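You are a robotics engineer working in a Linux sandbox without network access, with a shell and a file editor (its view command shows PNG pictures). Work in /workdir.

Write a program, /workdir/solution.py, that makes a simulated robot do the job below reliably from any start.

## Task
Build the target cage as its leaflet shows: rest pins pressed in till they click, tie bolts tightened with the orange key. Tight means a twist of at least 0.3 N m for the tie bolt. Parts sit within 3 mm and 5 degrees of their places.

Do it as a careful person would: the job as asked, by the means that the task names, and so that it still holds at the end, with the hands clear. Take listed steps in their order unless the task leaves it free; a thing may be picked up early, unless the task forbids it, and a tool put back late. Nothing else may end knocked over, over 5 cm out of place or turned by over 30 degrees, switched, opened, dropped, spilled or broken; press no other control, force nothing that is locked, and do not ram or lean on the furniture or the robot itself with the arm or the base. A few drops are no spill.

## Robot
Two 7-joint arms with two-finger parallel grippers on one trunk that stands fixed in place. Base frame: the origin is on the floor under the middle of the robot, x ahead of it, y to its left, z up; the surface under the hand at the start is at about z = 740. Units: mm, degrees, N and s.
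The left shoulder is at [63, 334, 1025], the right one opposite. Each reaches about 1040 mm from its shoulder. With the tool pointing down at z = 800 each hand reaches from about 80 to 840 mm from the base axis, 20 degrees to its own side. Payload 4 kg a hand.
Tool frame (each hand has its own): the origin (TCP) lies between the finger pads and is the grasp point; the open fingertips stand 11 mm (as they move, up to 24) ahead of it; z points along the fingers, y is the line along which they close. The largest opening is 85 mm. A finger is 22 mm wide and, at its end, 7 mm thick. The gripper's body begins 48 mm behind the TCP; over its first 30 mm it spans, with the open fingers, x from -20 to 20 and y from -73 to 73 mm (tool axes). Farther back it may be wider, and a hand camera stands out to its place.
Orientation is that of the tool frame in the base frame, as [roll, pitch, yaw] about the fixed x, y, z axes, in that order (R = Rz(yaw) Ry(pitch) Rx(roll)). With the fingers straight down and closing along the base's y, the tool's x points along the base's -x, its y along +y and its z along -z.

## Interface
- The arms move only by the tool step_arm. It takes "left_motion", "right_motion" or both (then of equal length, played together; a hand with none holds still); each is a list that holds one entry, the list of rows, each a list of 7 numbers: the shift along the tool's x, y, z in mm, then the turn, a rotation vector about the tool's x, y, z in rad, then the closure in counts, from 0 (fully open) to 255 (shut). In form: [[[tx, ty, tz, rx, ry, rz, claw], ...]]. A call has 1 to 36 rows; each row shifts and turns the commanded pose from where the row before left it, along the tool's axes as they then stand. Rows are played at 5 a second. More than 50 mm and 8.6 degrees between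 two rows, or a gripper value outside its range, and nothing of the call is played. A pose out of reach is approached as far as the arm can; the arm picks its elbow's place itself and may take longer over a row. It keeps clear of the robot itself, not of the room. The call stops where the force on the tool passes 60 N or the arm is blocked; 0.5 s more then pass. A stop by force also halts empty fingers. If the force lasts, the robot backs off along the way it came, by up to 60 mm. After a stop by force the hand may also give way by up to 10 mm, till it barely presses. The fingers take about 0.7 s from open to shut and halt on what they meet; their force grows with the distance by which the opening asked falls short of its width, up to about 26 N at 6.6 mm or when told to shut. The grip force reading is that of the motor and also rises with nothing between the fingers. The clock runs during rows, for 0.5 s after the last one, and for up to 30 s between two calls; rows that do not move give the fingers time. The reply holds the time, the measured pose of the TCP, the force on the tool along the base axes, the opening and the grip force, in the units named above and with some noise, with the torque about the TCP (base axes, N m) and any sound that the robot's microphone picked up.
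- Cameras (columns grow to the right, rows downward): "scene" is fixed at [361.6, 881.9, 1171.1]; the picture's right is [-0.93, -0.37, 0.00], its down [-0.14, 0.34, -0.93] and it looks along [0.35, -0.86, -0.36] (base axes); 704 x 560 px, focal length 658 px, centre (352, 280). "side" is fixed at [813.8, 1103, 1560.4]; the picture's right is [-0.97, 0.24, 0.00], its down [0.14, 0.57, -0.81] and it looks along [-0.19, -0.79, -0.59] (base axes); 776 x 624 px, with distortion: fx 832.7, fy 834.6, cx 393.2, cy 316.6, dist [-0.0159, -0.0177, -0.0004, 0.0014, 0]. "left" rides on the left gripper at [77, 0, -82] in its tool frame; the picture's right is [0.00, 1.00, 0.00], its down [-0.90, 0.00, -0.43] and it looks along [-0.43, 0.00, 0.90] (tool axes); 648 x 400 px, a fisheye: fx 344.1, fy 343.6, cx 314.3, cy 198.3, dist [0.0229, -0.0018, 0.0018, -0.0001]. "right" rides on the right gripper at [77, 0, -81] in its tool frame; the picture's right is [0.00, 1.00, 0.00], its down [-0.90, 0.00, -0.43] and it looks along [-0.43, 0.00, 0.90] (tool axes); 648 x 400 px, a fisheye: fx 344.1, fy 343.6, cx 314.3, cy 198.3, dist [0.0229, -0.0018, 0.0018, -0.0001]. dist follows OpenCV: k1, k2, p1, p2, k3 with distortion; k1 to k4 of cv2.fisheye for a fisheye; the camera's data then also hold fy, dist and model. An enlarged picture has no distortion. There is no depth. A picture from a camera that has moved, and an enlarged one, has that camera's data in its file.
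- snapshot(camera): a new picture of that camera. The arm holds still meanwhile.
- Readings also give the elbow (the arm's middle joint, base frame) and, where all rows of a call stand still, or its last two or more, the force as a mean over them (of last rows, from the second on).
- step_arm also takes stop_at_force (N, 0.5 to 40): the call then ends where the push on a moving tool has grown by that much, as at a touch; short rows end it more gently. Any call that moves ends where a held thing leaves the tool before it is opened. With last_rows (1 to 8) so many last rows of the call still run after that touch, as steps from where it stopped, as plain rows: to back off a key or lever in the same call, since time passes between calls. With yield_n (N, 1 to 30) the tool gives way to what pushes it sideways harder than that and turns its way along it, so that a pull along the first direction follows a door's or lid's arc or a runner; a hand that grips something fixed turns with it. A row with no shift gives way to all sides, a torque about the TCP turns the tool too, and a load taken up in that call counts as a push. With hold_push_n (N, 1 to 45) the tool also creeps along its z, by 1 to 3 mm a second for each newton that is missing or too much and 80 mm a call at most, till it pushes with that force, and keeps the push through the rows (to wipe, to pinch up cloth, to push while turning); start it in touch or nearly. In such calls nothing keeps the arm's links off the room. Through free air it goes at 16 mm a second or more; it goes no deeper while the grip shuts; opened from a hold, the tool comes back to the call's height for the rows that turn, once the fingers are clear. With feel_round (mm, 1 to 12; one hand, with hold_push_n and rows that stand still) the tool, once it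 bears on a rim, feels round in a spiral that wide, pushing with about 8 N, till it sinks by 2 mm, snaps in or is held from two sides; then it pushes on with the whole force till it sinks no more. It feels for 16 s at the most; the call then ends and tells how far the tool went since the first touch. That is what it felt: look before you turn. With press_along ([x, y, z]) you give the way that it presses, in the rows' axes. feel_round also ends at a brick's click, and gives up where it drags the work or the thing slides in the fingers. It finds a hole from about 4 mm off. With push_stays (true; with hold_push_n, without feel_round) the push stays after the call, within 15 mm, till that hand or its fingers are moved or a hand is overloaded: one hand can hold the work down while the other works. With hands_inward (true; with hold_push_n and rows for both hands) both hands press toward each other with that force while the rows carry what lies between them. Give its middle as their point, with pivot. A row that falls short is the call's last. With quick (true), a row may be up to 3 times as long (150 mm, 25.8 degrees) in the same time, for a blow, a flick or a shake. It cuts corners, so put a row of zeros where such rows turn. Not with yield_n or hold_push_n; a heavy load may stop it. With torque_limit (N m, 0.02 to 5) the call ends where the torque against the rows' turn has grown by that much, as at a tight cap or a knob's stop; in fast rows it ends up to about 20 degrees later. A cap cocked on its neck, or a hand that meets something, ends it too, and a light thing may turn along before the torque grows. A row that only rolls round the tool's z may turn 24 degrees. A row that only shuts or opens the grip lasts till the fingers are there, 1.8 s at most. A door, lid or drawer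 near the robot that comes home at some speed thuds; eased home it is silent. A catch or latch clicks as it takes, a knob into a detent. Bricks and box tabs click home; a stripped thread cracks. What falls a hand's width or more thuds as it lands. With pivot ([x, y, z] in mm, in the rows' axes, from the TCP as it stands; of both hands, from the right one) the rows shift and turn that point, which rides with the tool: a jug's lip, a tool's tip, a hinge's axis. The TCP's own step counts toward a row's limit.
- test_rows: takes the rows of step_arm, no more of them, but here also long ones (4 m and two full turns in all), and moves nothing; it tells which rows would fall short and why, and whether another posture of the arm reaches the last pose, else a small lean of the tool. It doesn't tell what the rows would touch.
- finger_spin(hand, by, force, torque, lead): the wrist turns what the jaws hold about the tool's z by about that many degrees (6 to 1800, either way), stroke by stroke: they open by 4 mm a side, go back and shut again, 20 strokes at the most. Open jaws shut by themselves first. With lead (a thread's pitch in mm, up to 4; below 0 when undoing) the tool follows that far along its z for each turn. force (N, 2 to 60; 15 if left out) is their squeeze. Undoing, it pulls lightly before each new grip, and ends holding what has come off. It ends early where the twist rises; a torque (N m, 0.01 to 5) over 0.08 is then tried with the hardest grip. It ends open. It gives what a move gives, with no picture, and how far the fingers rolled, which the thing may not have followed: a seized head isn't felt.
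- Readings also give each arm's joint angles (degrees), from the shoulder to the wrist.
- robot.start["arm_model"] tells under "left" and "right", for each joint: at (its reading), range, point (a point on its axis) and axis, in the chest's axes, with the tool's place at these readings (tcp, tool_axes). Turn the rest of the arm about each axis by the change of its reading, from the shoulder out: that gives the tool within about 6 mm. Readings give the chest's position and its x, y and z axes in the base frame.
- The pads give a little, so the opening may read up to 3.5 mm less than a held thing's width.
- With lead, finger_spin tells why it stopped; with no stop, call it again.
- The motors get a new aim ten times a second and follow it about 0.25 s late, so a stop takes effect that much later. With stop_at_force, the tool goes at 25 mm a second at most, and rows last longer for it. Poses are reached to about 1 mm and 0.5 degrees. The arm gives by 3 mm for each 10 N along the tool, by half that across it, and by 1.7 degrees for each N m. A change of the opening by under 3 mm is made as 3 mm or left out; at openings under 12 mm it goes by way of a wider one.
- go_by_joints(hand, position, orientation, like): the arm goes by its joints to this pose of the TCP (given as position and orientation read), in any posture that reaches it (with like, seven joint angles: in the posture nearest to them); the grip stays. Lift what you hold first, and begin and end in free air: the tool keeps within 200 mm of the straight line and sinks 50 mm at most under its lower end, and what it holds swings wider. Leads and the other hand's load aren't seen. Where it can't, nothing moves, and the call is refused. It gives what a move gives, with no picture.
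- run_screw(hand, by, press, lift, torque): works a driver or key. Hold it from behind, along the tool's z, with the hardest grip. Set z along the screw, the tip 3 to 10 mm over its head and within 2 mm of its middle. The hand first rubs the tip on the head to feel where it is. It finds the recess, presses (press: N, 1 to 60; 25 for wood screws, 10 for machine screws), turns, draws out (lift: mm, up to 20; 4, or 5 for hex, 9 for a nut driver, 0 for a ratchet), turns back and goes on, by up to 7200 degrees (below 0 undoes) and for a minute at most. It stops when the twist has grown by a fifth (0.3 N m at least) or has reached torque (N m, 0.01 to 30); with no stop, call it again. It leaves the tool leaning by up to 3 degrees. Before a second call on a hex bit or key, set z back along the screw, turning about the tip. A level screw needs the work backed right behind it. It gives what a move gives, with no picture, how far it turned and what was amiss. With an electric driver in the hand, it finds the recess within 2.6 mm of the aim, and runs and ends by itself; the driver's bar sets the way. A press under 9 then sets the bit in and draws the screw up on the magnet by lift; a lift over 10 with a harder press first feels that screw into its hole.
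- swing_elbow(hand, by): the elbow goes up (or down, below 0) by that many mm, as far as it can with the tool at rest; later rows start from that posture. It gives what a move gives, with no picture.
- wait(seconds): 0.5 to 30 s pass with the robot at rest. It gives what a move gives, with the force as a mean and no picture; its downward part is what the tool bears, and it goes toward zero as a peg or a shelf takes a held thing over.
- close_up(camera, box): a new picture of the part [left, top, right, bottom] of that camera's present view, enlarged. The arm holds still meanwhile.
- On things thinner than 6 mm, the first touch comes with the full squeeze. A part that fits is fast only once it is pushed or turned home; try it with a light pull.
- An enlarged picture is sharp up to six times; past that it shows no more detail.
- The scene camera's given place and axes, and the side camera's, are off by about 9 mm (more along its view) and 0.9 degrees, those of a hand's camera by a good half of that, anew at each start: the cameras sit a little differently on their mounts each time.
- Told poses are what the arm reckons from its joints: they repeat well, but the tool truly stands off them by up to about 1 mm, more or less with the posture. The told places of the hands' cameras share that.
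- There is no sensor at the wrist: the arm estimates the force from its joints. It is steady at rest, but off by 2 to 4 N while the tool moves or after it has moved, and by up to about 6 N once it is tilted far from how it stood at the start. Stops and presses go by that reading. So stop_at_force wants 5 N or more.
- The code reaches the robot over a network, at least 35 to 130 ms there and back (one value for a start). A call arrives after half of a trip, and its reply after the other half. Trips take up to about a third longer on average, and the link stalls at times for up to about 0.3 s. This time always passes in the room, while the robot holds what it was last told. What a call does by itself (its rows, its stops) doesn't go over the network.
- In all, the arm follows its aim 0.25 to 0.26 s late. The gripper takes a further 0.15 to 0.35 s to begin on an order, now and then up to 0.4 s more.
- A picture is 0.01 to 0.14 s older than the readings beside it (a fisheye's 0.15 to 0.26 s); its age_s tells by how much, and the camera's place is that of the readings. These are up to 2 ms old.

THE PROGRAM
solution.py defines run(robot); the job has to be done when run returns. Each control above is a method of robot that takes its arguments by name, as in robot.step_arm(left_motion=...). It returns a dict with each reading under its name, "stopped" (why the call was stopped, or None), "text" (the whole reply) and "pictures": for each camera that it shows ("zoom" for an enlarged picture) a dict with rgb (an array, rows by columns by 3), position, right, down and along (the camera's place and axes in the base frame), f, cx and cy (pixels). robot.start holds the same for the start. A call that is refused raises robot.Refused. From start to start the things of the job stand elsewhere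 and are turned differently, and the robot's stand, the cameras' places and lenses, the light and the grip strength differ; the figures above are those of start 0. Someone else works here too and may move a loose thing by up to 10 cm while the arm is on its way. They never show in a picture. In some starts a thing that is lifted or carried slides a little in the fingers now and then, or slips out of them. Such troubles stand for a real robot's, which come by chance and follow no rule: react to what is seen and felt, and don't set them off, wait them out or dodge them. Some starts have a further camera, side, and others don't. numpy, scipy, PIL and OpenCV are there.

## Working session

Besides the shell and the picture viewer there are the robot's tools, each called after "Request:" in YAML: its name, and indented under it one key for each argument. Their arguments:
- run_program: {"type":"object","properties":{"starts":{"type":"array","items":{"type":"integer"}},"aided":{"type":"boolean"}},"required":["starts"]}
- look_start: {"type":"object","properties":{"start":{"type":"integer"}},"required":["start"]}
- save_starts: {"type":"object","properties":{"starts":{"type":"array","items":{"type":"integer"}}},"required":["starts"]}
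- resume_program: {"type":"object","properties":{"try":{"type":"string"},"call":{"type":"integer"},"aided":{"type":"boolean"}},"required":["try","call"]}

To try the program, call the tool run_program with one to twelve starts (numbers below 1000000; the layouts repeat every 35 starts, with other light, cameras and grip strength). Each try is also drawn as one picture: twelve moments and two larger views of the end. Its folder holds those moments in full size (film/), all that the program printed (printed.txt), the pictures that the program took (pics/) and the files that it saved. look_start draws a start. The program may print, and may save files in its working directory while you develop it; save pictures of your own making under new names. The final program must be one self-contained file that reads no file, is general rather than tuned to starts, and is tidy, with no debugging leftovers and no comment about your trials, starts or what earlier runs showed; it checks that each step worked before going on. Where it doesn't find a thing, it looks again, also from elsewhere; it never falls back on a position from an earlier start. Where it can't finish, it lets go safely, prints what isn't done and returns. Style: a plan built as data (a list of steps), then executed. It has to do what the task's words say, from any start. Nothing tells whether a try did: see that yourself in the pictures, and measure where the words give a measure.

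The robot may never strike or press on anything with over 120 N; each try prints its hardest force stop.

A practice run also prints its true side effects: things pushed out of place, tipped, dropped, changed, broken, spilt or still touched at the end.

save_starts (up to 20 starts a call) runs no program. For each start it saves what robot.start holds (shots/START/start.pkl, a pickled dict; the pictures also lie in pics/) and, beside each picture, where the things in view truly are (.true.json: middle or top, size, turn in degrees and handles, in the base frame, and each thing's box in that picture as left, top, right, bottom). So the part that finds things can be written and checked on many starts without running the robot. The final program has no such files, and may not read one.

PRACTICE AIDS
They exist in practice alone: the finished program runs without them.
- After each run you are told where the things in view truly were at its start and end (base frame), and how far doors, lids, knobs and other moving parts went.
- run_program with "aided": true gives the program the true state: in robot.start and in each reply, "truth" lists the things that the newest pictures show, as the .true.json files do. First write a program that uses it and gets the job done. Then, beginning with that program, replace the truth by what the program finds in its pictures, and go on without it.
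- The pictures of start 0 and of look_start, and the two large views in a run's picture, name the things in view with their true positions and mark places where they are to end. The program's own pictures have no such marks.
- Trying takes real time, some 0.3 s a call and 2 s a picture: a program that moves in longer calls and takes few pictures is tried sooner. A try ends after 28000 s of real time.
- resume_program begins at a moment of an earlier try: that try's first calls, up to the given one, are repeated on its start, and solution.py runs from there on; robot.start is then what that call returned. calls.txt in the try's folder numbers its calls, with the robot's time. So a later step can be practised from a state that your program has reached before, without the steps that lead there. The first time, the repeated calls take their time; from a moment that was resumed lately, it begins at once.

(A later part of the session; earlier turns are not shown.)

```bash
cd /workdir; cat src/c_vision.py src/d_arms.py
```

```text
# ---------------------------------------------------------------- pictures, and fitting shapes to them

def told_pose(picture):
    u, _, v = np.linalg.svd(np.array([picture["right"], picture["down"], picture["along"]]).T)
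    return pose(picture["position"], u @ v)


class View:
    """A picture, the pose of its camera (axes: right, down, along) and the (shape, pose) pairs that block its sight."""

    def __init__(self, picture, camera=None, screens=()):
        self.pose = told_pose(picture) if camera is None else camera
        self.screens = list(screens)
        self.focal = np.array([picture["f"], picture.get("fy", picture["f"])])
        self.centre = np.array([picture["cx"], picture["cy"]])
        self.lens = picture["dist"] if picture.get("model") == "fisheye" else None
        self.size = np.array(picture["rgb"].shape[1::-1])
        red, green, blue = cv2.split(cv2.GaussianBlur(picture["rgb"].astype(np.float32), (0, 0), 0.7))
        self.channels = [(red + green + blue) / 3, 200 * (red - blue) / (red + blue + 40)]

    def cues(self):
        """From 0 to 1 in each pixel: how much darker, and how much warmer in colour, it is than its surroundings."""
        window = np.ones((int(0.2 * self.focal[0]),) * 2, np.uint8)
        grey, warm = self.channels
        ground = cv2.blur(cv2.morphologyEx(grey, cv2.MORPH_CLOSE, window), (9, 9))
        return [np.clip((0.75 - grey / (ground + 1)) / 0.25, 0, 1), np.clip((warm - np.median(warm) - 20) / 40, 0, 1)]

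    def silhouettes(self):
        return [150 - 50 * self.cues[GREY], 50 * self.cues[WARM]]

    def open_pixels(self, screens=()):
        """1 where none of the screens is in the picture."""
        mask = np.ones(self.size[::-1], np.float32)
        for shape, T in self.screens + list(screens):
            for corners in shape.corners:
                points = carry(T, corners)
                if (carry(inverse(self.pose), points)[:, 2] > 5).all():
                    outline = cv2.convexHull(self.project(points).round().astype(np.int32))
                    cv2.fillConvexPoly(mask, outline, 0.0)
        return cv2.erode(mask, np.ones((5, 5), np.uint8))

    @property
    def eye(self):
        return self.pose[:3, 3]

    def project(self, points):
        q = carry(inverse(self.pose), points)
        if self.lens is None:
            return self.centre + self.focal * q[..., :2] / np.maximum(q[..., 2:], 1e-3)
        angle = np.arctan2(np.linalg.norm(q[..., :2], axis=-1), q[..., 2])
        bent = angle * np.polyval(np.r_[self.lens[::-1], 1], angle ** 2)
        return self.centre + self.focal * unit(q[..., :2]) * bent[..., None]

    def rays(self, pixels):
        flat = (np.asarray(pixels, float) - self.centre) / self.focal
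        if self.lens is None:
            return unit(np.concatenate([flat, np.ones_like(flat[..., :1])], -1)) @ self.pose[:3, :3].T
        angle = bent = np.linalg.norm(flat, axis=-1, keepdims=True)
        for _ in range(5):
            angle = bent / np.polyval(np.r_[self.lens[::-1], 1], angle ** 2)
        return np.concatenate([unit(flat) * np.sin(angle), np.cos(angle)], -1) @ self.pose[:3, :3].T

    def on_level(self, pixels, z):
        rays = self.rays(pixels)
        return self.eye + rays * (z - self.eye[2]) / np.minimum(rays[..., 2:], -1e-3)

    def inside(self, pixels, margin=0.0):
        return np.all((pixels >= margin) & (pixels <= self.size - 1 - margin), -1)


def sample(image, pixels):
    pixels = np.asarray(pixels, np.float32)
    flat = pixels.reshape(-1, 2)
    padded = np.pad(flat, ((0, -len(flat) % 1024), (0, 0))).reshape(-1, 1024, 2)
    values = cv2.remap(image, padded, None, cv2.INTER_LINEAR, borderMode=cv2.BORDER_REPLICATE)
    return values.reshape(-1, *image.shape[2:])[:len(flat)].reshape(pixels.shape[:-1] + image.shape[2:])


def passes_near(shape, T, eye, points, margin):
    """For each solid and each point: whether the line of sight comes within margin of the ball around the solid."""
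    lengths, middles = np.linalg.norm(points - eye, axis=1), carry(T, shape.middles) - eye
    ahead = middles @ ((points - eye) / lengths[:, None]).T
    nearest = np.clip(ahead, 0, lengths)
    return np.sum(middles ** 2, 1)[:, None] - 2 * ahead * nearest + nearest ** 2 < (shape.radii[:, None] + margin) ** 2


def hidden(shape, T, eye, points, margin):
    """Which points the shape, grown by margin, hides from the eye; a solid that houses the eye hides nothing."""
    result = np.zeros(len(points), bool)
    start, steps = carry(inverse(T), eye), (points - eye) @ T[:3, :3]
    lengths = np.linalg.norm(steps, axis=1)
    for planes, near in zip(shape.solids, passes_near(shape, T, eye, points, 3)):
        near = np.flatnonzero(near & ~result)
        depth = margin - planes[:, 3] - planes[:, :3] @ start
        if len(near) and depth.min() < 0:
            rate = steps[near] @ planes[:, :3].T
            cut = depth / np.where(np.abs(rate) < 1e-9, 1e-9, rate)
            enter = np.where(rate < -1e-9, cut, 0).max(1)
            leave = np.where(rate < -1e-9, 1, cut).min(1)
            result[near] = enter < np.minimum(leave, 1 - max(margin, 0) * 3 / lengths[near])
    return result


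def visible_edges(shape, T, view, screens):
    """Indices of the shape's edge points that the view should show."""
    sight = unit(carry(inverse(T), view.eye) - shape.point)
    facing_1, facing_2 = np.sum(sight * shape.face_1, 1), np.sum(sight * shape.face_2, 1)
    grazing = np.clip(1.5 * distance(view.pose, T) / view.focal[0], 0.12, 0.25)
    shown = np.where(shape.outline_only, facing_1 * facing_2 < 0, np.maximum(facing_1, facing_2) > grazing)
    index = np.flatnonzero(shown & (np.abs(np.sum(sight * shape.tangent, 1)) < 0.97))
    points = carry(T, shape.point[index])
    keep = view.inside(view.project(points), 4)
    index, points = index[keep], points[keep]
    covered = hidden(shape, T, view.eye, points + 1.5 * unit(view.eye - points), -0.12)
    for other, place in screens:
        covered |= hidden(other, place, view.eye, points, 0.5)
    return index[~covered]


INDEPENDENT_POINTS = 40


@dataclass
class Matches:
    """Edge points found in a picture: each has to lie in a plane through the camera."""
    index: np.ndarray
    normal: np.ndarray
    found: np.ndarray
    eye: np.ndarray
    pixel: float


def match_edges(shape, T, view, index, reach, rough=False):
    points = carry(T, shape.point[index])
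    pixels = view.project(points)
    along = unit(view.project(points + 0.1 * shape.tangent[index] @ T[:3, :3].T) - pixels)
    across = along[:, ::-1] * [1, -1]
    outward = view.project(points + 0.1 * shape.outward[index] @ T[:3, :3].T) - pixels
    across *= np.where(np.sum(across * outward, 1) < 0, -1, 1)[:, None]
    pixel = float(np.median(np.linalg.norm(points - view.eye, axis=1)) / view.focal[0])
    width = int(np.ceil(reach / pixel)) + 1
    offsets = np.arange(-width - 2, width + 3)
    grid = pixels[:, None, None] + offsets[:, None, None] * across[:, None, None] + \
        np.array([-1.0, 0, 1])[:, None] * along[:, None, None]
    warm = shape.channel[index][:, None] == WARM
    images = view.silhouettes if rough else view.channels
    profile = np.where(warm, *(sample(images[c], grid).mean(2) for c in (WARM, GREY)))
    slope = (profile[:, 2:] - profile[:, :-2]) / 2
    tone = shape.tone[index][:, None]
    slope = np.where(tone == EITHER, np.abs(slope), slope * tone)
    peak = slope[:, 1:-1]
    contrast = peak / np.where(warm, 150, profile[:, 2:-2] + 50)
    valid = (peak >= slope[:, :-2]) & (peak > slope[:, 2:]) & (contrast > 0.022)
    merit = valid * np.sqrt(np.clip(contrast, 0, 0.25)) * np.exp(-0.7 * (offsets[2:-2] / width) ** 2)
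    best, rows = merit.argmax(1), np.arange(len(index))
    before, at, after = (slope[rows, best + k] for k in range(3))
    offset = offsets[2:-2][best] + 0.5 * (before - after) / np.minimum(before - 2 * at + after, -1e-6)
    spot = pixels + across * np.clip(offset, -width - 1, width + 1)[:, None]
    normal = unit(np.cross(view.rays(spot), view.rays(spot + along)))
    normal *= np.sign(np.sum(normal * (view.rays(spot + across) - view.rays(spot)), 1))[:, None]
    return Matches(index, normal, merit[rows, best] > 0, view.eye, pixel)


def misfit(shape, T, matches):
    """The edge points' distances from their planes, and how these change with a twist of T."""
    points = carry(T, shape.point[matches.index])
    rates = np.c_[matches.normal, np.cross(points - T[:3, 3], matches.normal)]
    return np.sum(matches.normal * (points - matches.eye), 1), rates


@dataclass
class Fit:
    pose: np.ndarray
    support: float = 0.0
    mark_support: float = 0.0
    count: int = 0
    information: np.ndarray = field(default_factory=lambda: np.zeros((6, 6)))

    @property
    def merit(self):
        """From 0 to 1: how well the pictures bear the pose out."""
        return (2 * self.support + self.mark_support) / 3 * min(1.0, self.count / 40)

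    def weight(self):
        """By which to rank fits to the same pictures."""
        return self.merit * self.count


def known_to(shifts, turns, axes=np.eye(3)):
    """The information matrix of a pose that is known to these mm along, and degrees about, the given axes."""
    frame = np.kron(np.eye(2), axes)
    return frame @ np.diag(1 / np.r_[shifts, np.radians(turns)] ** 2) @ frame.T


def spread(side, height, tilt, spin):
    return known_to((side, side, height), (tilt, tilt, spin))


def fit_shape(shape, guess, views, prior, reach, screens=(), rough=False):
    """Moves the shape till its edges lie on the pictures' edges; prior ties it to the guess.

    A rough fit heeds only the outline of what is dark or warm, and so finds its way from farther off.
    """
    T, result = guess, Fit(guess)
    finest = max(3.0 if rough else shape.play, 1.2 * np.mean([np.linalg.norm(v.eye - T[:3, 3]) / v.focal[0] for v in views]))
    rounds = max(1, int(np.ceil(np.log(max(reach / finest, 1)) / np.log(1.6))))
    outline = carry(T, shape.point[::max(1, len(shape.point) // 80)])
    blocking = [[body for body in [*screens, *view.screens] if passes_near(*body, view.eye, outline, 15).any()] for view in views]
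    for width in np.r_[[reach] * (1 + rough), np.geomspace(max(reach, finest), finest, rounds + 1)]:
        indices = [visible_edges(shape, T, view, bodies) for view, bodies in zip(views, blocking)]
        if rough:
            indices = [index[shape.outline_only[index] * shape.tone[index] != 0] for index in indices]
        found = [match_edges(shape, T, view, index, width, rough) for view, index in zip(views, indices) if len(index) > 5]
        if not found:
            return Fit(guess)
        for _ in range(3):
            errors, rates = (np.concatenate(a) for a in zip(*(misfit(shape, T, m) for m in found)))
            weights = np.concatenate([m.found * np.where(shape.tone[m.index] == EITHER, 0.4, 1.0) for m in found])
            weights = weights / (1 + (errors / (0.4 * width)) ** 2) ** 2 / max(width, finest) ** 2
            weights *= min(1.0, INDEPENDENT_POINTS * len(found) / len(weights))
            information = rates.T @ (rates * weights[:, None])
            pull = rates.T @ (errors * weights) + prior @ twist_between(guess, T)
            T = twisted(T, -np.linalg.solve(information + prior, pull))
        good = np.concatenate([m.found for m in found]) & (np.abs(errors) < finest)
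        marks = np.concatenate([shape.group[m.index] >= MARKS for m in found])
        result = Fit(T, good.mean(), good[marks].mean() if marks.sum() > 8 else good.mean(), int(good.sum()), information)
    return result


def fit_apart(shape, guess, views, prior, reach, screens):
    """As fit_shape, but view by view, since no two views agree to a hair; the results are then joined."""
    fits = [fit_shape(shape, guess, [view], prior, reach, screens) for view in views]
    doubt, information, pull = np.linalg.inv(spread(0.8, 0.8, 0.5, 0.5)), np.zeros((6, 6)), np.zeros(6)
    for fit in fits:
        trust = np.linalg.inv(np.eye(6) + fit.information @ doubt) * fit.merit ** 2
        information += trust @ fit.information
        pull += trust @ (fit.information + prior) @ twist_between(guess, fit.pose)
    shares = [fit.count / max(fit.support, 0.01) + 1e-6 for fit in fits]
    support, marks = np.average([(fit.support, fit.mark_support) for fit in fits], 0, shares)
    return Fit(twisted(guess, np.linalg.solve(information + prior, pull)), support, marks, sum(fit.count for fit in fits))


def seat_camera(sightings, mounting):
    """From (view, fit) pairs of one level thing, and the information on the camera's mounting that there is so far:

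    the camera's true pose in its supposed frame, the new information, the thing's pose, and how ill each pair agrees.
    """
    thing = first = sightings[-1][1].pose
    correction, prior = np.zeros(6), spread(30, 30, 0.3, 10)
    for _ in range(3):
        normal, discords = np.zeros((12, 12)), []
        normal[:6, :6], normal[6:, 6:] = prior, mounting
        pull = np.r_[prior @ twist_between(thing, aligned(first, UP)), -mounting @ correction]
        for view, fit in sightings:
            camera = view.pose @ twisted(np.eye(4), correction)
            seen = camera @ inverse(view.pose) @ fit.pose
            axes, lever, error = camera[:3, :3], seen[:3, 3] - camera[:3, 3], twist_between(thing, seen)
            rates = np.c_[np.eye(6), -np.block([[axes, np.cross(axes.T, lever).T], [np.zeros((3, 3)), axes]])]
            doubt = np.linalg.inv(fit.information + spread(50, 50, 9, 9)) + np.linalg.inv(spread(0.4, 0.4, 0.1, 0.1))
            normal += rates.T @ np.linalg.solve(doubt, rates)
            pull += rates.T @ np.linalg.solve(doubt, error)
            discords.append(np.sqrt(error @ np.linalg.solve(doubt, error)))
        step = np.linalg.solve(normal, pull)
        thing, correction = twisted(thing, step[:6]), correction + step[6:]
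    return twisted(np.eye(4), correction), np.linalg.inv(np.linalg.inv(normal)[6:, 6:]), thing, discords


class Chart:
    """The bench from above, put together from several views: what is dark or warm at each height."""

    def __init__(self, views, frame, halves, screens=(), cell=2.5):
        """It reaches by halves along the x and y of frame."""
        steps = np.meshgrid(*(np.arange(-half, half + 1, cell) for half in halves), [0.0])
        self.cell, self.yaw, self.grid = cell, yaw_of(frame), carry(frame, np.concatenate(steps, -1))[..., :2]
        self.views = [(view, view.open_pixels(screens)) for view in views]
        self.layers = {}

    def layer(self, channel, z):
        """The cue where nearly all the views that show a spot agree on it."""
        if (channel, z) not in self.layers:
            size = self.grid.shape[:2]
            points = np.dstack([self.grid, np.full(size, z)])[::4, ::4]
            spots = np.moveaxis(np.indices(size)[::-1], 0, -1).astype(np.float32) / 4
            total, weights = np.zeros((2, *size), np.float32)
            for view, mask in self.views:
                coarse = np.dstack([view.project(points), 1e5 / np.sum((points - view.eye) ** 2, -1)]).astype(np.float32)
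                fine = cv2.remap(coarse, spots, None, cv2.INTER_LINEAR, borderMode=cv2.BORDER_REPLICATE)
                cue, seen = (cv2.remap(image, fine[..., 0], fine[..., 1], cv2.INTER_LINEAR) for image in (view.cues[channel], mask))
                weight = seen * (1.3 - cue) * fine[..., 2]
                total, weights = total + weight * cue, weights + weight
            self.layers[channel, z] = total / np.maximum(weights, 1e-9)
        return self.layers[channel, z]

    def pattern(self, signs):
        """For level cuts through the (channel, shape, pose) signs: weights for a cue's mean inside less that just outside."""
        half = int(max(np.linalg.norm(carry(T, sign.hull)[:, :2], axis=1).max() for _, sign, T in signs) / self.cell) + 5
        spots = np.moveaxis(np.mgrid[-half:half + 1, -half:half + 1][::-1], 0, -1) * self.cell
        cuts = {}
        for channel, sign, T in signs:
            heights = carry(T, sign.hull)[:, 2]
            for z in np.linspace(heights.min(), heights.max(), 2 * int(np.clip(np.ptp(heights) / 14, 1, 3)) + 1)[1::2]:
                points = carry(inverse(T), np.dstack([spots, np.full(spots.shape[:2], z)]))
                inside = np.any([(points @ planes[:, :3].T + planes[:, 3]).max(-1) < 0 for planes in sign.solids], 0)
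                cuts[channel, 2 * round(z / 2)] = inside | cuts.get((channel, 2 * round(z / 2)), False)
        for (channel, z), inside in cuts.items():
            if inside.any():
                weights = inside / inside.sum()
                for axis, way in itertools.product((0, 1), (1, -1)):
                    beside = (np.roll(inside, 2 * way, axis) | np.roll(inside, 3 * way, axis)) & ~(inside | np.roll(inside, way, axis))
                    weights = weights - beside / beside.sum() / 4
                yield channel, z, weights.astype(np.float32)

    def peaks(self, signs, yaws, count):
        """The best (score, shift and turn on the bench) for signs that are given as they stand over the origin."""
        pattern = list(self.pattern(signs))
        best = np.full(self.grid.shape[:2], -1.0, np.float32)
        best_yaw = np.zeros_like(best)
        for yaw in yaws:
            score = 0
            for channel, z, weights in pattern:
                turning = cv2.getRotationMatrix2D((len(weights) // 2,) * 2, float(self.yaw - yaw), 1)
                score += cv2.filter2D(self.layer(channel, z), -1, cv2.warpAffine(weights, turning, weights.shape)) / len(pattern)
            best_yaw[score > best] = yaw
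            best = np.maximum(best, score)
        found = []
        for _ in range(count):
            row, column = np.unravel_index(best.argmax(), best.shape)
            found.append((float(best[row, column]), upright((*self.grid[row, column], 0), best_yaw[row, column])))
            cv2.circle(best, (int(column), int(row)), 6, -1.0, -1)
        return found

# ---------------------------------------------------------------- arms

UPPER_ARM, FOREARM, HAND_LENGTH = 420.8, 314.4, 309.5
WIDE_OPEN, SHUT = 85, 0


def between(start, goal, step=45.0, swing=8.0, start_heading=None, goal_heading=None):
    """Evenly spaced tool poses that lead from start to goal."""
    a, b = tool_angles(start), tool_angles(goal)
    a[0] = a[0] if start_heading is None else start_heading
    b[0] = a[0] + wrap(b[0] - a[0]) if goal_heading is None else goal_heading
    count = max(1, int(np.ceil(max(distance(start, goal) / step, np.linalg.norm(b - a) / swing))))
    return [tool_pose(start[:3, 3] + s * (goal[:3, 3] - start[:3, 3]), *(a + s * (b - a)))
            for s in np.arange(1, count + 1) / count]


class Arm:
    """One arm with its gripper and camera. It keeps track of the commanded pose, from which the rows count."""

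    def __init__(self, robot, name):
        self.robot, self.name, self.reading = robot, name, robot.start
        self.side = 1 if name == "left" else -1
        chest = pose(robot.start["chest position"], np.array(robot.start["chest axes"]).T)
        self.shoulder = carry(chest, (63, 334 * self.side, 0))
        self.rest = tool_pose(carry(chest, (423, 636 * self.side, 55)), 40 * self.side)
        self.offset = np.zeros(3)
        self.aim, self.doubt, self.asked_opening = self.tool, 0.3, WIDE_OPEN
        self.fisheye = View(robot.start["pictures"][name])
        self.told_mount = inverse(self.tool) @ self.fisheye.pose
        self.mount, self.mounting = self.told_mount, spread(6, 6, 0.7, 0.7)     # the camera's pose, and its information
        self.heard = ""
        self.load, self.held = None, None       # the thing in the hand, and its pose in the tool frame

    @property
    def tool(self):
        axes = Rotation.from_euler("xyz", self.reading[self.name + "_orientation"], degrees=True).as_matrix()
        return pose(self.reading[self.name + "_position"] + self.offset, axes)

    @property
    def opening(self):
        return self.reading[self.name + "_grip_width"]

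    @property
    def force(self):
        return np.array(self.reading.get(self.name + "_mean force", self.reading[self.name + "_force"]))

    @property
    def is_resting(self):
        return distance(self.aim, self.rest) < 5

    @property
    def is_wound(self):
        """Whether the upper arm or the forearm is rolled far out of its easy posture."""
        joints = self.reading[self.name + "_joint angles"]
        return abs(joints[2]) > 45 or abs(joints[4]) > 75

    def holds(self):
        return self.load is not None and self.asked_opening == SHUT and self.opening > 3

    def heading(self, T, present=False):
        """The heading of T, counted so that a turn between two of them stays within the wrist's range."""
        middle = azimuth(T[:3, 3] - self.shoulder) - present * self.side * self.reading[self.name + "_joint angles"][6]
        return middle + wrap(tool_angles(T)[0] - middle)

    def strain(self, tools):
        """For each tool pose, 0 where the arm is at ease, more near its limits, infinite beyond them."""
        x, z = tools[..., :3, 0], tools[..., :3, 2]
        wrist = tools[..., :3, 3] - HAND_LENGTH * z
        reach, out = np.linalg.norm(wrist - self.shoulder, axis=-1), unit(wrist - self.shoulder)
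        left = unit(np.cross(UP, out))
        drop = np.arccos(np.clip((FOREARM ** 2 + reach ** 2 - UPPER_ARM ** 2) / (2 * FOREARM * reach), -1, 1))[..., None]
        forearm = out * np.cos(drop) - np.cross(out, left) * np.sin(drop)
        top, bend = np.cross(forearm, left), angle_between(forearm, z)
        x = x - (forearm + z) * (np.sum(x * forearm, -1) / np.maximum(1 + np.sum(forearm * z, -1), 0.01))[..., None]
        twist = np.degrees(np.arctan2(np.sum(x * left, -1), np.sum(x * top, -1)))
        swivel = wrap(np.degrees(np.arctan2(np.sum(z * left, -1), -np.sum(z * top, -1))), 180) * np.minimum(bend / 30, 1)
        used = np.stack([(reach - 600) / 118, (400 - reach) / 110, (bend - 80) / 33, (np.abs(twist) - 50) / 100,
                         (np.abs(twist + swivel) - 80) / 82, (300 - np.linalg.norm(wrist[..., :2], axis=-1)) / 80])
        return np.where(used.max(0) > 1, np.inf, np.sum(np.maximum(used, 0) ** 3, 0))

    def rows(self, start, poses):
        claw = 255.0 if self.asked_opening == SHUT else max(0.0, (WIDE_OPEN - self.asked_opening) / 0.334)
        steps = [inverse(a) @ b for a, b in zip([start, *poses], poses)]
        return [[*step[:3, 3], *Rotation.from_matrix(step[:3, :3]).as_rotvec(), claw] for step in steps]

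    def can_follow(self, poses):
        keep = np.unique(np.linspace(0, len(poses) - 1, 36).round().astype(int))
        try:
            reply = self.robot.test_rows(**{self.name + "_motion": [self.rows(self.aim, [poses[k] for k in keep])]})
        except self.robot.Refused:
            return False
        return "every row is in reach" in reply["text"]

    def take_reading(self, reply, doubt):
        """After a call that leaves the commanded pose near the measured one."""
        self.reading = reply
        self.aim, self.doubt = self.tool, doubt
        return reply

    def centre_camera(self):
        """What was held lay midway between the pads; if it seemed not to, the camera sits a little to one side."""
        self.mount = shifted(self.mount, (0, -0.5 * np.clip(self.held[1, 3], -2, 2), 0))

    def shift_frame(self, by):
        self.offset, self.aim = self.offset + by, shifted(self.aim, by)

    def play(self, poses, opening=None, **options):
        """Moves through the poses; True if nothing stopped it."""
        self.asked_opening = self.asked_opening if opening is None else opening
        for k in range(0, len(poses), 36):
            start, part = self.aim, poses[k:k + 36]
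            self.reading = self.robot.step_arm(**{self.name + "_motion": [self.rows(start, part)]}, **options)
            stop = self.reading["stopped"]
            self.heard += str(self.reading.get("heard") or "")
            if stop and "on the row's line" in stop and "stop_at_force" in options:
                self.aim = min((twisted(a, s * twist_between(a, b)) for a, b in zip([start, *part], part) for s in
                                np.linspace(0, 1, 31)), key=lambda T: distance(T, self.tool))
                self.doubt += 0.1
            elif stop:
                self.take_reading(self.reading, 0.3)
            if stop:
                return False
            self.aim = part[-1]
        return True

    def glide(self, poses, opening=None):
        """Moves through free air, stands still and squares the commanded pose with the measured one."""
        if not self.play([*poses, poses[-1], poses[-1]], opening):
            return False
        error = twist_between(self.aim, self.tool)
        if np.linalg.norm(error[:3]) > 2.5 or np.linalg.norm(error[3:]) > 0.02:
            self.take_reading(self.reading, 1.0)
            return False
        gain = self.doubt / (self.doubt + 1)
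        self.aim, self.doubt = twisted(self.aim, gain * error), gain
        return True

    def creep(self, goal, force, step=2.0):
        """Straight down or up to the goal, till the tool meets this force; it allows for how the tool stands off its aim."""
        goal = twisted(goal, twist_between(self.tool, self.aim) * (1, 1, 0, 1, 1, 1))
        top = raised(goal, self.aim[2, 3] - goal[2, 3])
        return self.play([*between(self.aim, top), *between(top, goal, step)], stop_at_force=force)

    def rise(self, by, step=30.0):
        return self.glide(between(self.aim, raised(self.aim, by), step))

    def grip(self, opening):
        self.play([self.aim], opening)
        return self.opening

    def look(self, points=None):
        """A picture as the hand stands: enlarged to the points, if there are any and they fit into one."""
        box = None
        if points is not None:
            self.fisheye.pose = self.tool @ self.mount
            pixels = np.clip(self.fisheye.project(points), 0, self.fisheye.size)
            half = max(np.ptp(pixels, axis=0).max() / 2 + 10, 70)
            if half < 270:
                halves = np.minimum(half, self.fisheye.size / 2)
                middle = np.clip((pixels.min(0) + pixels.max(0)) / 2, halves, self.fisheye.size - halves)
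                box = [int(k) for k in (*(middle - halves), *(middle + halves))]
        if box is None:
            picture = self.robot.snapshot(camera=self.name)["pictures"][self.name]
        else:
            picture = self.robot.close_up(camera=self.name, box=box)["pictures"]["zoom"]
        tool = shifted(told_pose(picture) @ inverse(self.told_mount), self.offset)
        return View(picture, tool @ self.mount, [(hand_shape(round(self.opening)), tool)])

    def swing_to(self, goal):
        """By the joints, into the easy posture: the elbow up and in line with the hand. False if it finds no way."""
        orientation = Rotation.from_matrix(goal[:3, :3]).as_euler("xyz", degrees=True)
        outward = float(azimuth(goal[:3, 3] - self.shoulder))
        easy = [-self.side * outward, 22, 0, 83, 0, 85, -self.side * wrap(tool_angles(goal)[0] - outward)]
        try:
            self.take_reading(self.robot.go_by_joints(hand=self.name, position=list(goal[:3, 3] - self.offset),
                                                      orientation=list(orientation), like=easy), 1.0)
        except self.robot.Refused:
            return False
        return distance(self.tool, goal) < 5
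```

```bash
cd /workdir; cat src/e_bench.py src/f_routes.py
```

```text
# ---------------------------------------------------------------- kinds of things

@dataclass(eq=False)
class Grip:
    """Where the pads go, the line along which they close, and the width there; in the thing's frame."""
    point: tuple
    across: np.ndarray
    width: float
    cost: float = 0.0
    leans: tuple = (0, 90)      # how far from plumb the thing's z may be
    headroom: float = None      # how far under the point the fingers may go, if the thing itself sets the limit


@dataclass(eq=False)
class Kind:
    name: str
    shape: Shape
    signs: list = ()            # (channel, shape): what stands out in a picture
    count: int = 1
    attitudes: list = (np.eye(4),)      # how it usually rests
    odd_attitudes: list = ()    # how it may come to rest after a fall
    doubles: list = (np.eye(4),)        # poses in its own frame that have the same signs
    likenesses: list = (np.eye(4),)     # poses in its own frame that leave it as it is
    grips: list = ()
    holes: list = ()            # (kind, pose) of what it can hold

    @property
    def is_round(self):
        return len(self.likenesses) > 12

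    def resting(self, attitude, z):
        """The pose with this attitude in which it bears on height z, its signs over the origin."""
        middle = carry(attitude, np.vstack([sign.hull for _, sign in self.signs])).mean(0)
        return shifted(attitude, (-middle[0], -middle[1], z - carry(attitude, self.shape.hull)[:, 2].min()))


def discs(centres, radius):
    shape = Shape()
    for centre in centres:
        shape.loft([(centre[2] - 1.5, circle(radius, 12)), (centre[2] + 1.5, circle(radius, 12))], centre=centre[:2])
    return shape.done()


def hole_signs(holes, radius):
    return [(GREY, discs([(x, y, 0) for x, y in holes], radius))]


def turns(axis, angles, about=(0, 0, 0)):
    return [pose(about) @ turn(axis, angle) @ inverse(pose(about)) for angle in angles]


def round_grips(z, width, **more):
    return [Grip((0, 0, z), level(angle), width, **more) for angle in np.arange(0.0, 180, 15)]


def bar_kind(name, half_span, dots, offsets):
    shape = bar_shape(half_span, dots)
    return Kind(name, shape, [(GREY, shape)], 2,
                odd_attitudes=[*turns("x", [90]), *turns("y", (10, 25, 45, 65, 90))], doubles=turns("x", (0, 90, 180, 270)),
                likenesses=[spin @ flip for spin in turns("z", (0, 180)) for flip in turns("x", (0, 180))],
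                grips=[Grip((x, 0, 0), across, width, abs(x) / 40) for x in offsets
                       for across, width in ((level(90.0), 24.0), (UP, BAR_HEIGHT))])


def post_kind():
    shape = post_shape()
    sides = [Grip((0, 0, z), level(angle), width, cost + 0.3 * (z == 0), leans) for z in (10, 0, -10)
             for first, width, cost, leans in ((30, 22.0, 0.0, (0, 90)), (0, 25.0, 0.0, (45, 90)), (0, 25.0, 1.0, (0, 45)))
             for angle in (first, first + 60.0, first + 120.0)]
    return Kind("post", shape, [(GREY, shape)], 8, turns("x", (0, 90, 66)), turns("x", (78, 50, 25)), turns("z", (0, 30, 60, 90)),
                [spin @ flip for spin in turns("z", (0, 120, 240)) for flip in turns("x", (0, 180))],
                sides + [Grip((0, 0, 0), UP, POST_BODY + 2 * SPIGOT, 1.0, (80, 90))])


def pin_kind():
    cap = Shape().lathe([(-11, 7.25), (0, 7.25)]).done()
    return Kind("rest pin", pin_shape(), [(WARM, cap)], 3, turns("y", [90]), turns("y", (60, 120, 0)),
                turns("x", range(0, 360, 30), (0, 0, -5.5)), turns("z", range(0, 360, 15)), round_grips(-10, 14.5))


def bolt_kind():
    shape = bolt_shape()
    return Kind("tie bolt", shape, [(GREY, shape)], 4, turns("y", [90]), turns("y", (80, 70, 55, 40, 20)),
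                turns("x", (0, 180), (0, 0, -BOLT_LENGTH / 2)), turns("z", range(0, 360, 15)),
                round_grips(-2, 13.0, leans=(0, 15), headroom=5.3) + round_grips(-35, 7.7, cost=1.0, leans=(8, 90)))


def key_kind():
    handle = Shape().block(29, 7.8, -10, 10).done()
    return Kind("key", key_shape(), [(WARM, handle)], 1, turns("x", [90]), [*turns("x", (60, 120)), *turns("y", (45, 90))],
                turns("x", range(0, 360, 30)), turns("z", (0, 180)),
                [Grip((0, 0, -8), level(90.0), 15.7, leans=(0, 20)), Grip((0, 0, 0), level(0.0), 59.6, 1.0, (20, 90))])


def leaflet_kind():
    drawing = Shape().add(Shape().block(62, 34, -8, 8).done(), DRAWING).done()
    return Kind("leaflet", leaflet_shape(), [(WARM, discs(DRAWN_PINS, 5.0)), (GREY, drawing)])


POST, PIN, BOLT, KEY, LEAFLET = post_kind(), pin_kind(), bolt_kind(), key_kind(), leaflet_kind()
LONG_BAR = bar_kind("long bar", 80, (-48, -16, 16, 48), (0, -20, 20, -40, 40))
SHORT_BAR = bar_kind("short bar", 36, (-16, 16), (0, -15, 15, -30, 30))

STOREY = POST_BODY + BAR_HEIGHT
BOLT_TRAVEL = 3.7
PIN_SEATS = [pose((*hole, PIN_BODY)) for hole in PIN_HOLES]
LOWER_POST_SEATS, UPPER_POST_SEATS = ([pose((*hole, z + POST_BODY / 2)) for hole in CORNER_HOLES] for z in (0, STOREY))
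LONG_BAR_SEATS = [pose((0, y, STOREY - BAR_HEIGHT / 2)) for y in (-36, 36)]
SHORT_BAR_SEATS = [upright((x, 0, 2 * STOREY - BAR_HEIGHT / 2), 90) for x in (-80, 80)]
BOLT_SEATS = [pose((*hole, 2 * STOREY + BOLT_WASHER + BOLT_TRAVEL)) for hole in CORNER_HOLES]
CAGE = [(PIN, PIN_SEATS), (POST, LOWER_POST_SEATS), (LONG_BAR, LONG_BAR_SEATS), (POST, UPPER_POST_SEATS),
        (SHORT_BAR, SHORT_BAR_SEATS), (BOLT, BOLT_SEATS)]

PLATE = Kind("plate", plate_shape(), hole_signs(CORNER_HOLES, 7.5) + hole_signs(PIN_HOLES, 4.5) +
             [(WARM, Shape().block(50, 3, -1.5, 1.5, (0, -49)).done())],
             holes=[(kind, seat) for kind, seats in CAGE for seat in seats])
STAND = Kind("post stand", stand_shape(), hole_signs(STAND_HOLES, 8.0),
             holes=[(POST, pose((*hole, POST_BODY / 2))) for hole in STAND_HOLES])
RACK = Kind("rack", rack_shape(), hole_signs([(0, 0), *RACK_PINS, *RACK_BOLTS], 4.5),
            holes=[(KEY, upright((0, 0, KEY_LENGTH - RACK_DEPTH), 90)), *((PIN, pose((*h, PIN_BODY))) for h in RACK_PINS),
                   *((BOLT, pose((*h, BOLT_LENGTH - RACK_DEPTH))) for h in RACK_BOLTS)])
PARTS = (KEY, PIN, BOLT, LONG_BAR, SHORT_BAR, POST)
UNSEEN = Kind("room for what is not yet seen", Shape().block(500, 700, 0, 165).block(250, 700, 0, 300, (370, 0)).done())


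# ---------------------------------------------------------------- what is known of the bench

@dataclass(eq=False)
class Thing:
    """Its pose counts from the thing that it sits in, if there is one."""
    kind: Kind
    local: np.ndarray
    holder: "Thing" = None
    seated: bool = False        # seen from close by to be home in the cage
    tight: bool = False
    stops: int = 0              # how often it was laid down on its way to the cage

    @property
    def pose(self):
        return self.local if self.holder is None else self.holder.pose @ self.local

    @pose.setter
    def pose(self, T):
        self.local = T if self.holder is None else inverse(self.holder.pose) @ T

    @property
    def body(self):
        return self.kind.shape, self.pose


class Relief:
    """The height of the bench at each spot, with the things on it widened by each of three margins."""
    CELL, LOW, SIZE, MARGINS = 1.5, np.array([-150.0, -1050.0]), (900, 1400), (2.0, 5.0, 12.0)

    def __init__(self, table, things):
        self.tops = np.full((len(self.MARGINS), *self.SIZE), table, np.float32)
        for thing in things:
            (row, column), patch = self.patch(thing.kind.shape, thing.pose.round(3).tobytes())
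            window = self.tops[:, row:row + patch.shape[1], column:column + patch.shape[2]]
            np.maximum(window, patch[:, :window.shape[1], :window.shape[2]], out=window)

    @classmethod
    def cells(cls, points):
        return np.clip((points[..., :2] - cls.LOW) / cls.CELL + 0.5, 0, np.array(cls.SIZE) - 1).astype(int)

    @classmethod
    @functools.lru_cache(200)
    def patch(cls, shape, pose_bytes):
        T = np.frombuffer(pose_bytes).reshape(4, 4)
        hull = carry(T, shape.hull)
        low, high = cls.cells(hull.min(0) - 15), cls.cells(hull.max(0) + 15) + 1
        spots = cls.LOW + cls.CELL * np.moveaxis(np.mgrid[low[0]:high[0], low[1]:high[1]], 0, -1)
        top = np.zeros(high - low, np.float32)
        for planes in shape.solids:
            planes = planes @ inverse(T)
            rise = np.where(np.abs(planes[:, 2]) < 1e-6, 1e-6, planes[:, 2])
            heights = -(spots @ planes[:, :2].T + planes[:, 3]) / rise
            roof, floor = heights[..., rise > 0].min(-1), heights[..., rise < 0].max(-1)
            top = np.maximum(top, np.where(roof > floor, roof, 0).astype(np.float32))
        sizes = [2 * round(margin / cls.CELL) + 1 for margin in cls.MARGINS]
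        return low, np.array([cv2.dilate(top, cv2.getStructuringElement(cv2.MORPH_ELLIPSE, (k, k))) for k in sizes])

    def height(self, points, grade):
        cells = self.cells(np.asarray(points))
        return self.tops[grade, cells[..., 0], cells[..., 1]]

    def gap(self, points, grade):
        """How far the points could sink."""
        return np.min(points[..., 2] - self.height(points, grade), -1)

    def room(self, points):
        """How many of the margins the points keep."""
        return sum(self.gap(points, grade) > 0.8 for grade in range(len(self.MARGINS)))


TABLE_GUESS = 740.0


class Bench:
    def __init__(self, things=(), table=TABLE_GUESS):
        self.things, self.table = list(things), table
        self.ground = []        # outlines that are known to lie on the table

    def all(self, kind):
        return [thing for thing in self.things if thing.kind is kind]

    def the(self, kind):
        return next(iter(self.all(kind)), None)

    def parts(self):
        return [thing for thing in self.things if thing.kind.grips]

    def loose(self):
        return [thing for thing in self.parts() if thing.holder is not self.the(PLATE)]

    def cage(self):
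        return [thing for thing in self.parts() if thing.holder is self.the(PLATE)]

    def contents(self, holder, without=()):
        return [(thing.kind, thing.local) for thing in self.things if thing.holder is holder and thing not in without]

    def occupant(self, holder, local):
        return next((thing for thing in self.things if thing.holder is holder and distance(thing.local, local) < 6), None)

    def missing(self, kind):
        return kind.count - len(self.all(kind))

    def family(self, holder):
        return [thing for thing in self.things if holder is not None and holder in (thing, thing.holder)]

    def add(self, kind, local, holder=None):
        self.things.append(Thing(kind, local, holder))
        return self.things[-1]

    def relief(self, without=(), more=()):
        return Relief(self.table, [thing for thing in self.things if thing not in without] + list(more))

    def screens(self, without=()):
        return [thing.body for thing in self.things if thing not in without]

# ---------------------------------------------------------------- ways through the air

HEADROOM = 18.0


def hand_points(opening, closed=None):
    return hand_shape(round(opening), closed and round(closed)).skin(7.0)


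def place_points(tools, points):
    tools = np.asarray(tools)
    return points @ np.swapaxes(tools[..., :3, :3], -1, -2) + tools[..., None, :3, 3]


def roof_over(heights):
    """The lowest arch, without dips, that lies over all the heights."""
    steps = np.arange(len(heights))
    corners = [0]
    while corners[-1] < len(heights) - 1:
        k = corners[-1]
        corners.append(k + 1 + int(np.argmax((heights[k + 1:] - heights[k]) / (steps[k + 1:] - k))))
    return np.interp(steps, corners, heights[corners])


def thinned(poses, step=45.0, swing=8.2):
    """As few of the poses as the length of a row allows; the first one is where the tool stands."""
    kept = [poses[0]]
    for here, following in zip(poses[1:], poses[2:]):
        twist = twist_between(kept[-1], following)
        if np.linalg.norm(twist[:3]) > step or np.degrees(np.linalg.norm(twist[3:])) > swing:
            kept.append(here)
    return kept[1:] + [poses[-1]]


def route(arm, start, goal, relief, points, floor=0.0):
    """(cost, poses): straight up, over everything with no point under floor, and straight down; None if there is none."""
    first, last = arm.heading(start, present=start is arm.aim), arm.heading(goal)
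    half_way = tool_pose((start[:3, 3] + goal[:3, 3]) / 2, (first + last) / 2, (tool_angles(start)[1] + tool_angles(goal)[1]) / 2)
    inward = level(azimuth(arm.shoulder - half_way[:3, 3]))
    best = None
    for pull in (0, 70, 150, 250):
        via = shifted(half_way, inward * pull)
        legs = np.array([start, *between(start, via, 11, 2, first, (first + last) / 2),
                         *between(via, goal, 11, 2, (first + last) / 2, last)])
        swept = place_points(legs, points)
        lifted = floor - swept[..., 2].min(-1)
        for grade, extra in ((2, 0.0), (1, 1.5), (0, 5.0)):
            arch = legs.copy()
            arch[:, 2, 3] = roof_over(legs[:, 2, 3] + np.maximum(np.maximum(HEADROOM - relief.gap(swept, grade), lifted), 0))
            arch = [T for a, b in zip(arch, arch[1:]) for T in between(a, b, 22, 4)]
            top = raised(start, max(0.0, arch[0][2, 3] - start[2, 3]))
            up, down = between(start, top, 40), between(arch[-1], goal, 40)
            length = sum(distance(a, b) for a, b in zip([start, *up, *arch, *down], [*up, *arch, *down]))
            strains = arm.strain(np.array([start, *arch, *down]))
            cost = length / 300 + extra + strains[min(np.isfinite(strains).argmax() + 1, len(arch)):].max()
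            if np.isfinite(cost) and (best is None or cost < best[0]):
                pause = [top] * (distance(start, top) > 5), [arch[-1]] * 2 * (distance(arch[-1], goal) > 5)
                best = cost, (up + pause[0]) * bool(pause[0]) + thinned([top, *arch]) + pause[1] + down
        if best and best[0] < distance(start, goal) / 300 + 2:
            break
    return best


def vantages(arm, point, turns, tilts, span, relief, screens=()):
    """Tool poses, best first, from which the hand's camera sees the point from about span away."""
    outward, options, costs = azimuth(point - arm.shoulder), [], []
    for (i, by), (j, tilt), side, up, far in itertools.product(enumerate(turns), enumerate(tilts), (0, -15, 15, -30, 30),
                                                               (8, -4, 20), (1.0, 1.2, 1.45)):
        axes = tool_pose((0, 0, 0), outward + by, tilt)
        camera = axes @ arm.mount
        sight = camera[:3, :3] @ unit([np.tan(np.radians(side)), -np.tan(np.radians(up)), 1])
        options.append(shifted(axes, point - span * far * sight - camera[:3, 3]))
        costs.append(0.15 * (i + j) + (side / 35) ** 2 + ((up - 8) / 25) ** 2 + 2 * (far - 1))
    costs = costs + arm.strain(np.array(options))
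    for k in np.argsort(costs)[:np.isfinite(costs).sum()]:
        eye = (options[k] @ arm.mount)[:3, 3]
        if relief.gap(carry(options[k], hand_points(arm.asked_opening)), 2) > HEADROOM and \
                not any(hidden(shape, T, eye, point[None], 3.0)[0] for shape, T in screens):
            yield options[k]
```

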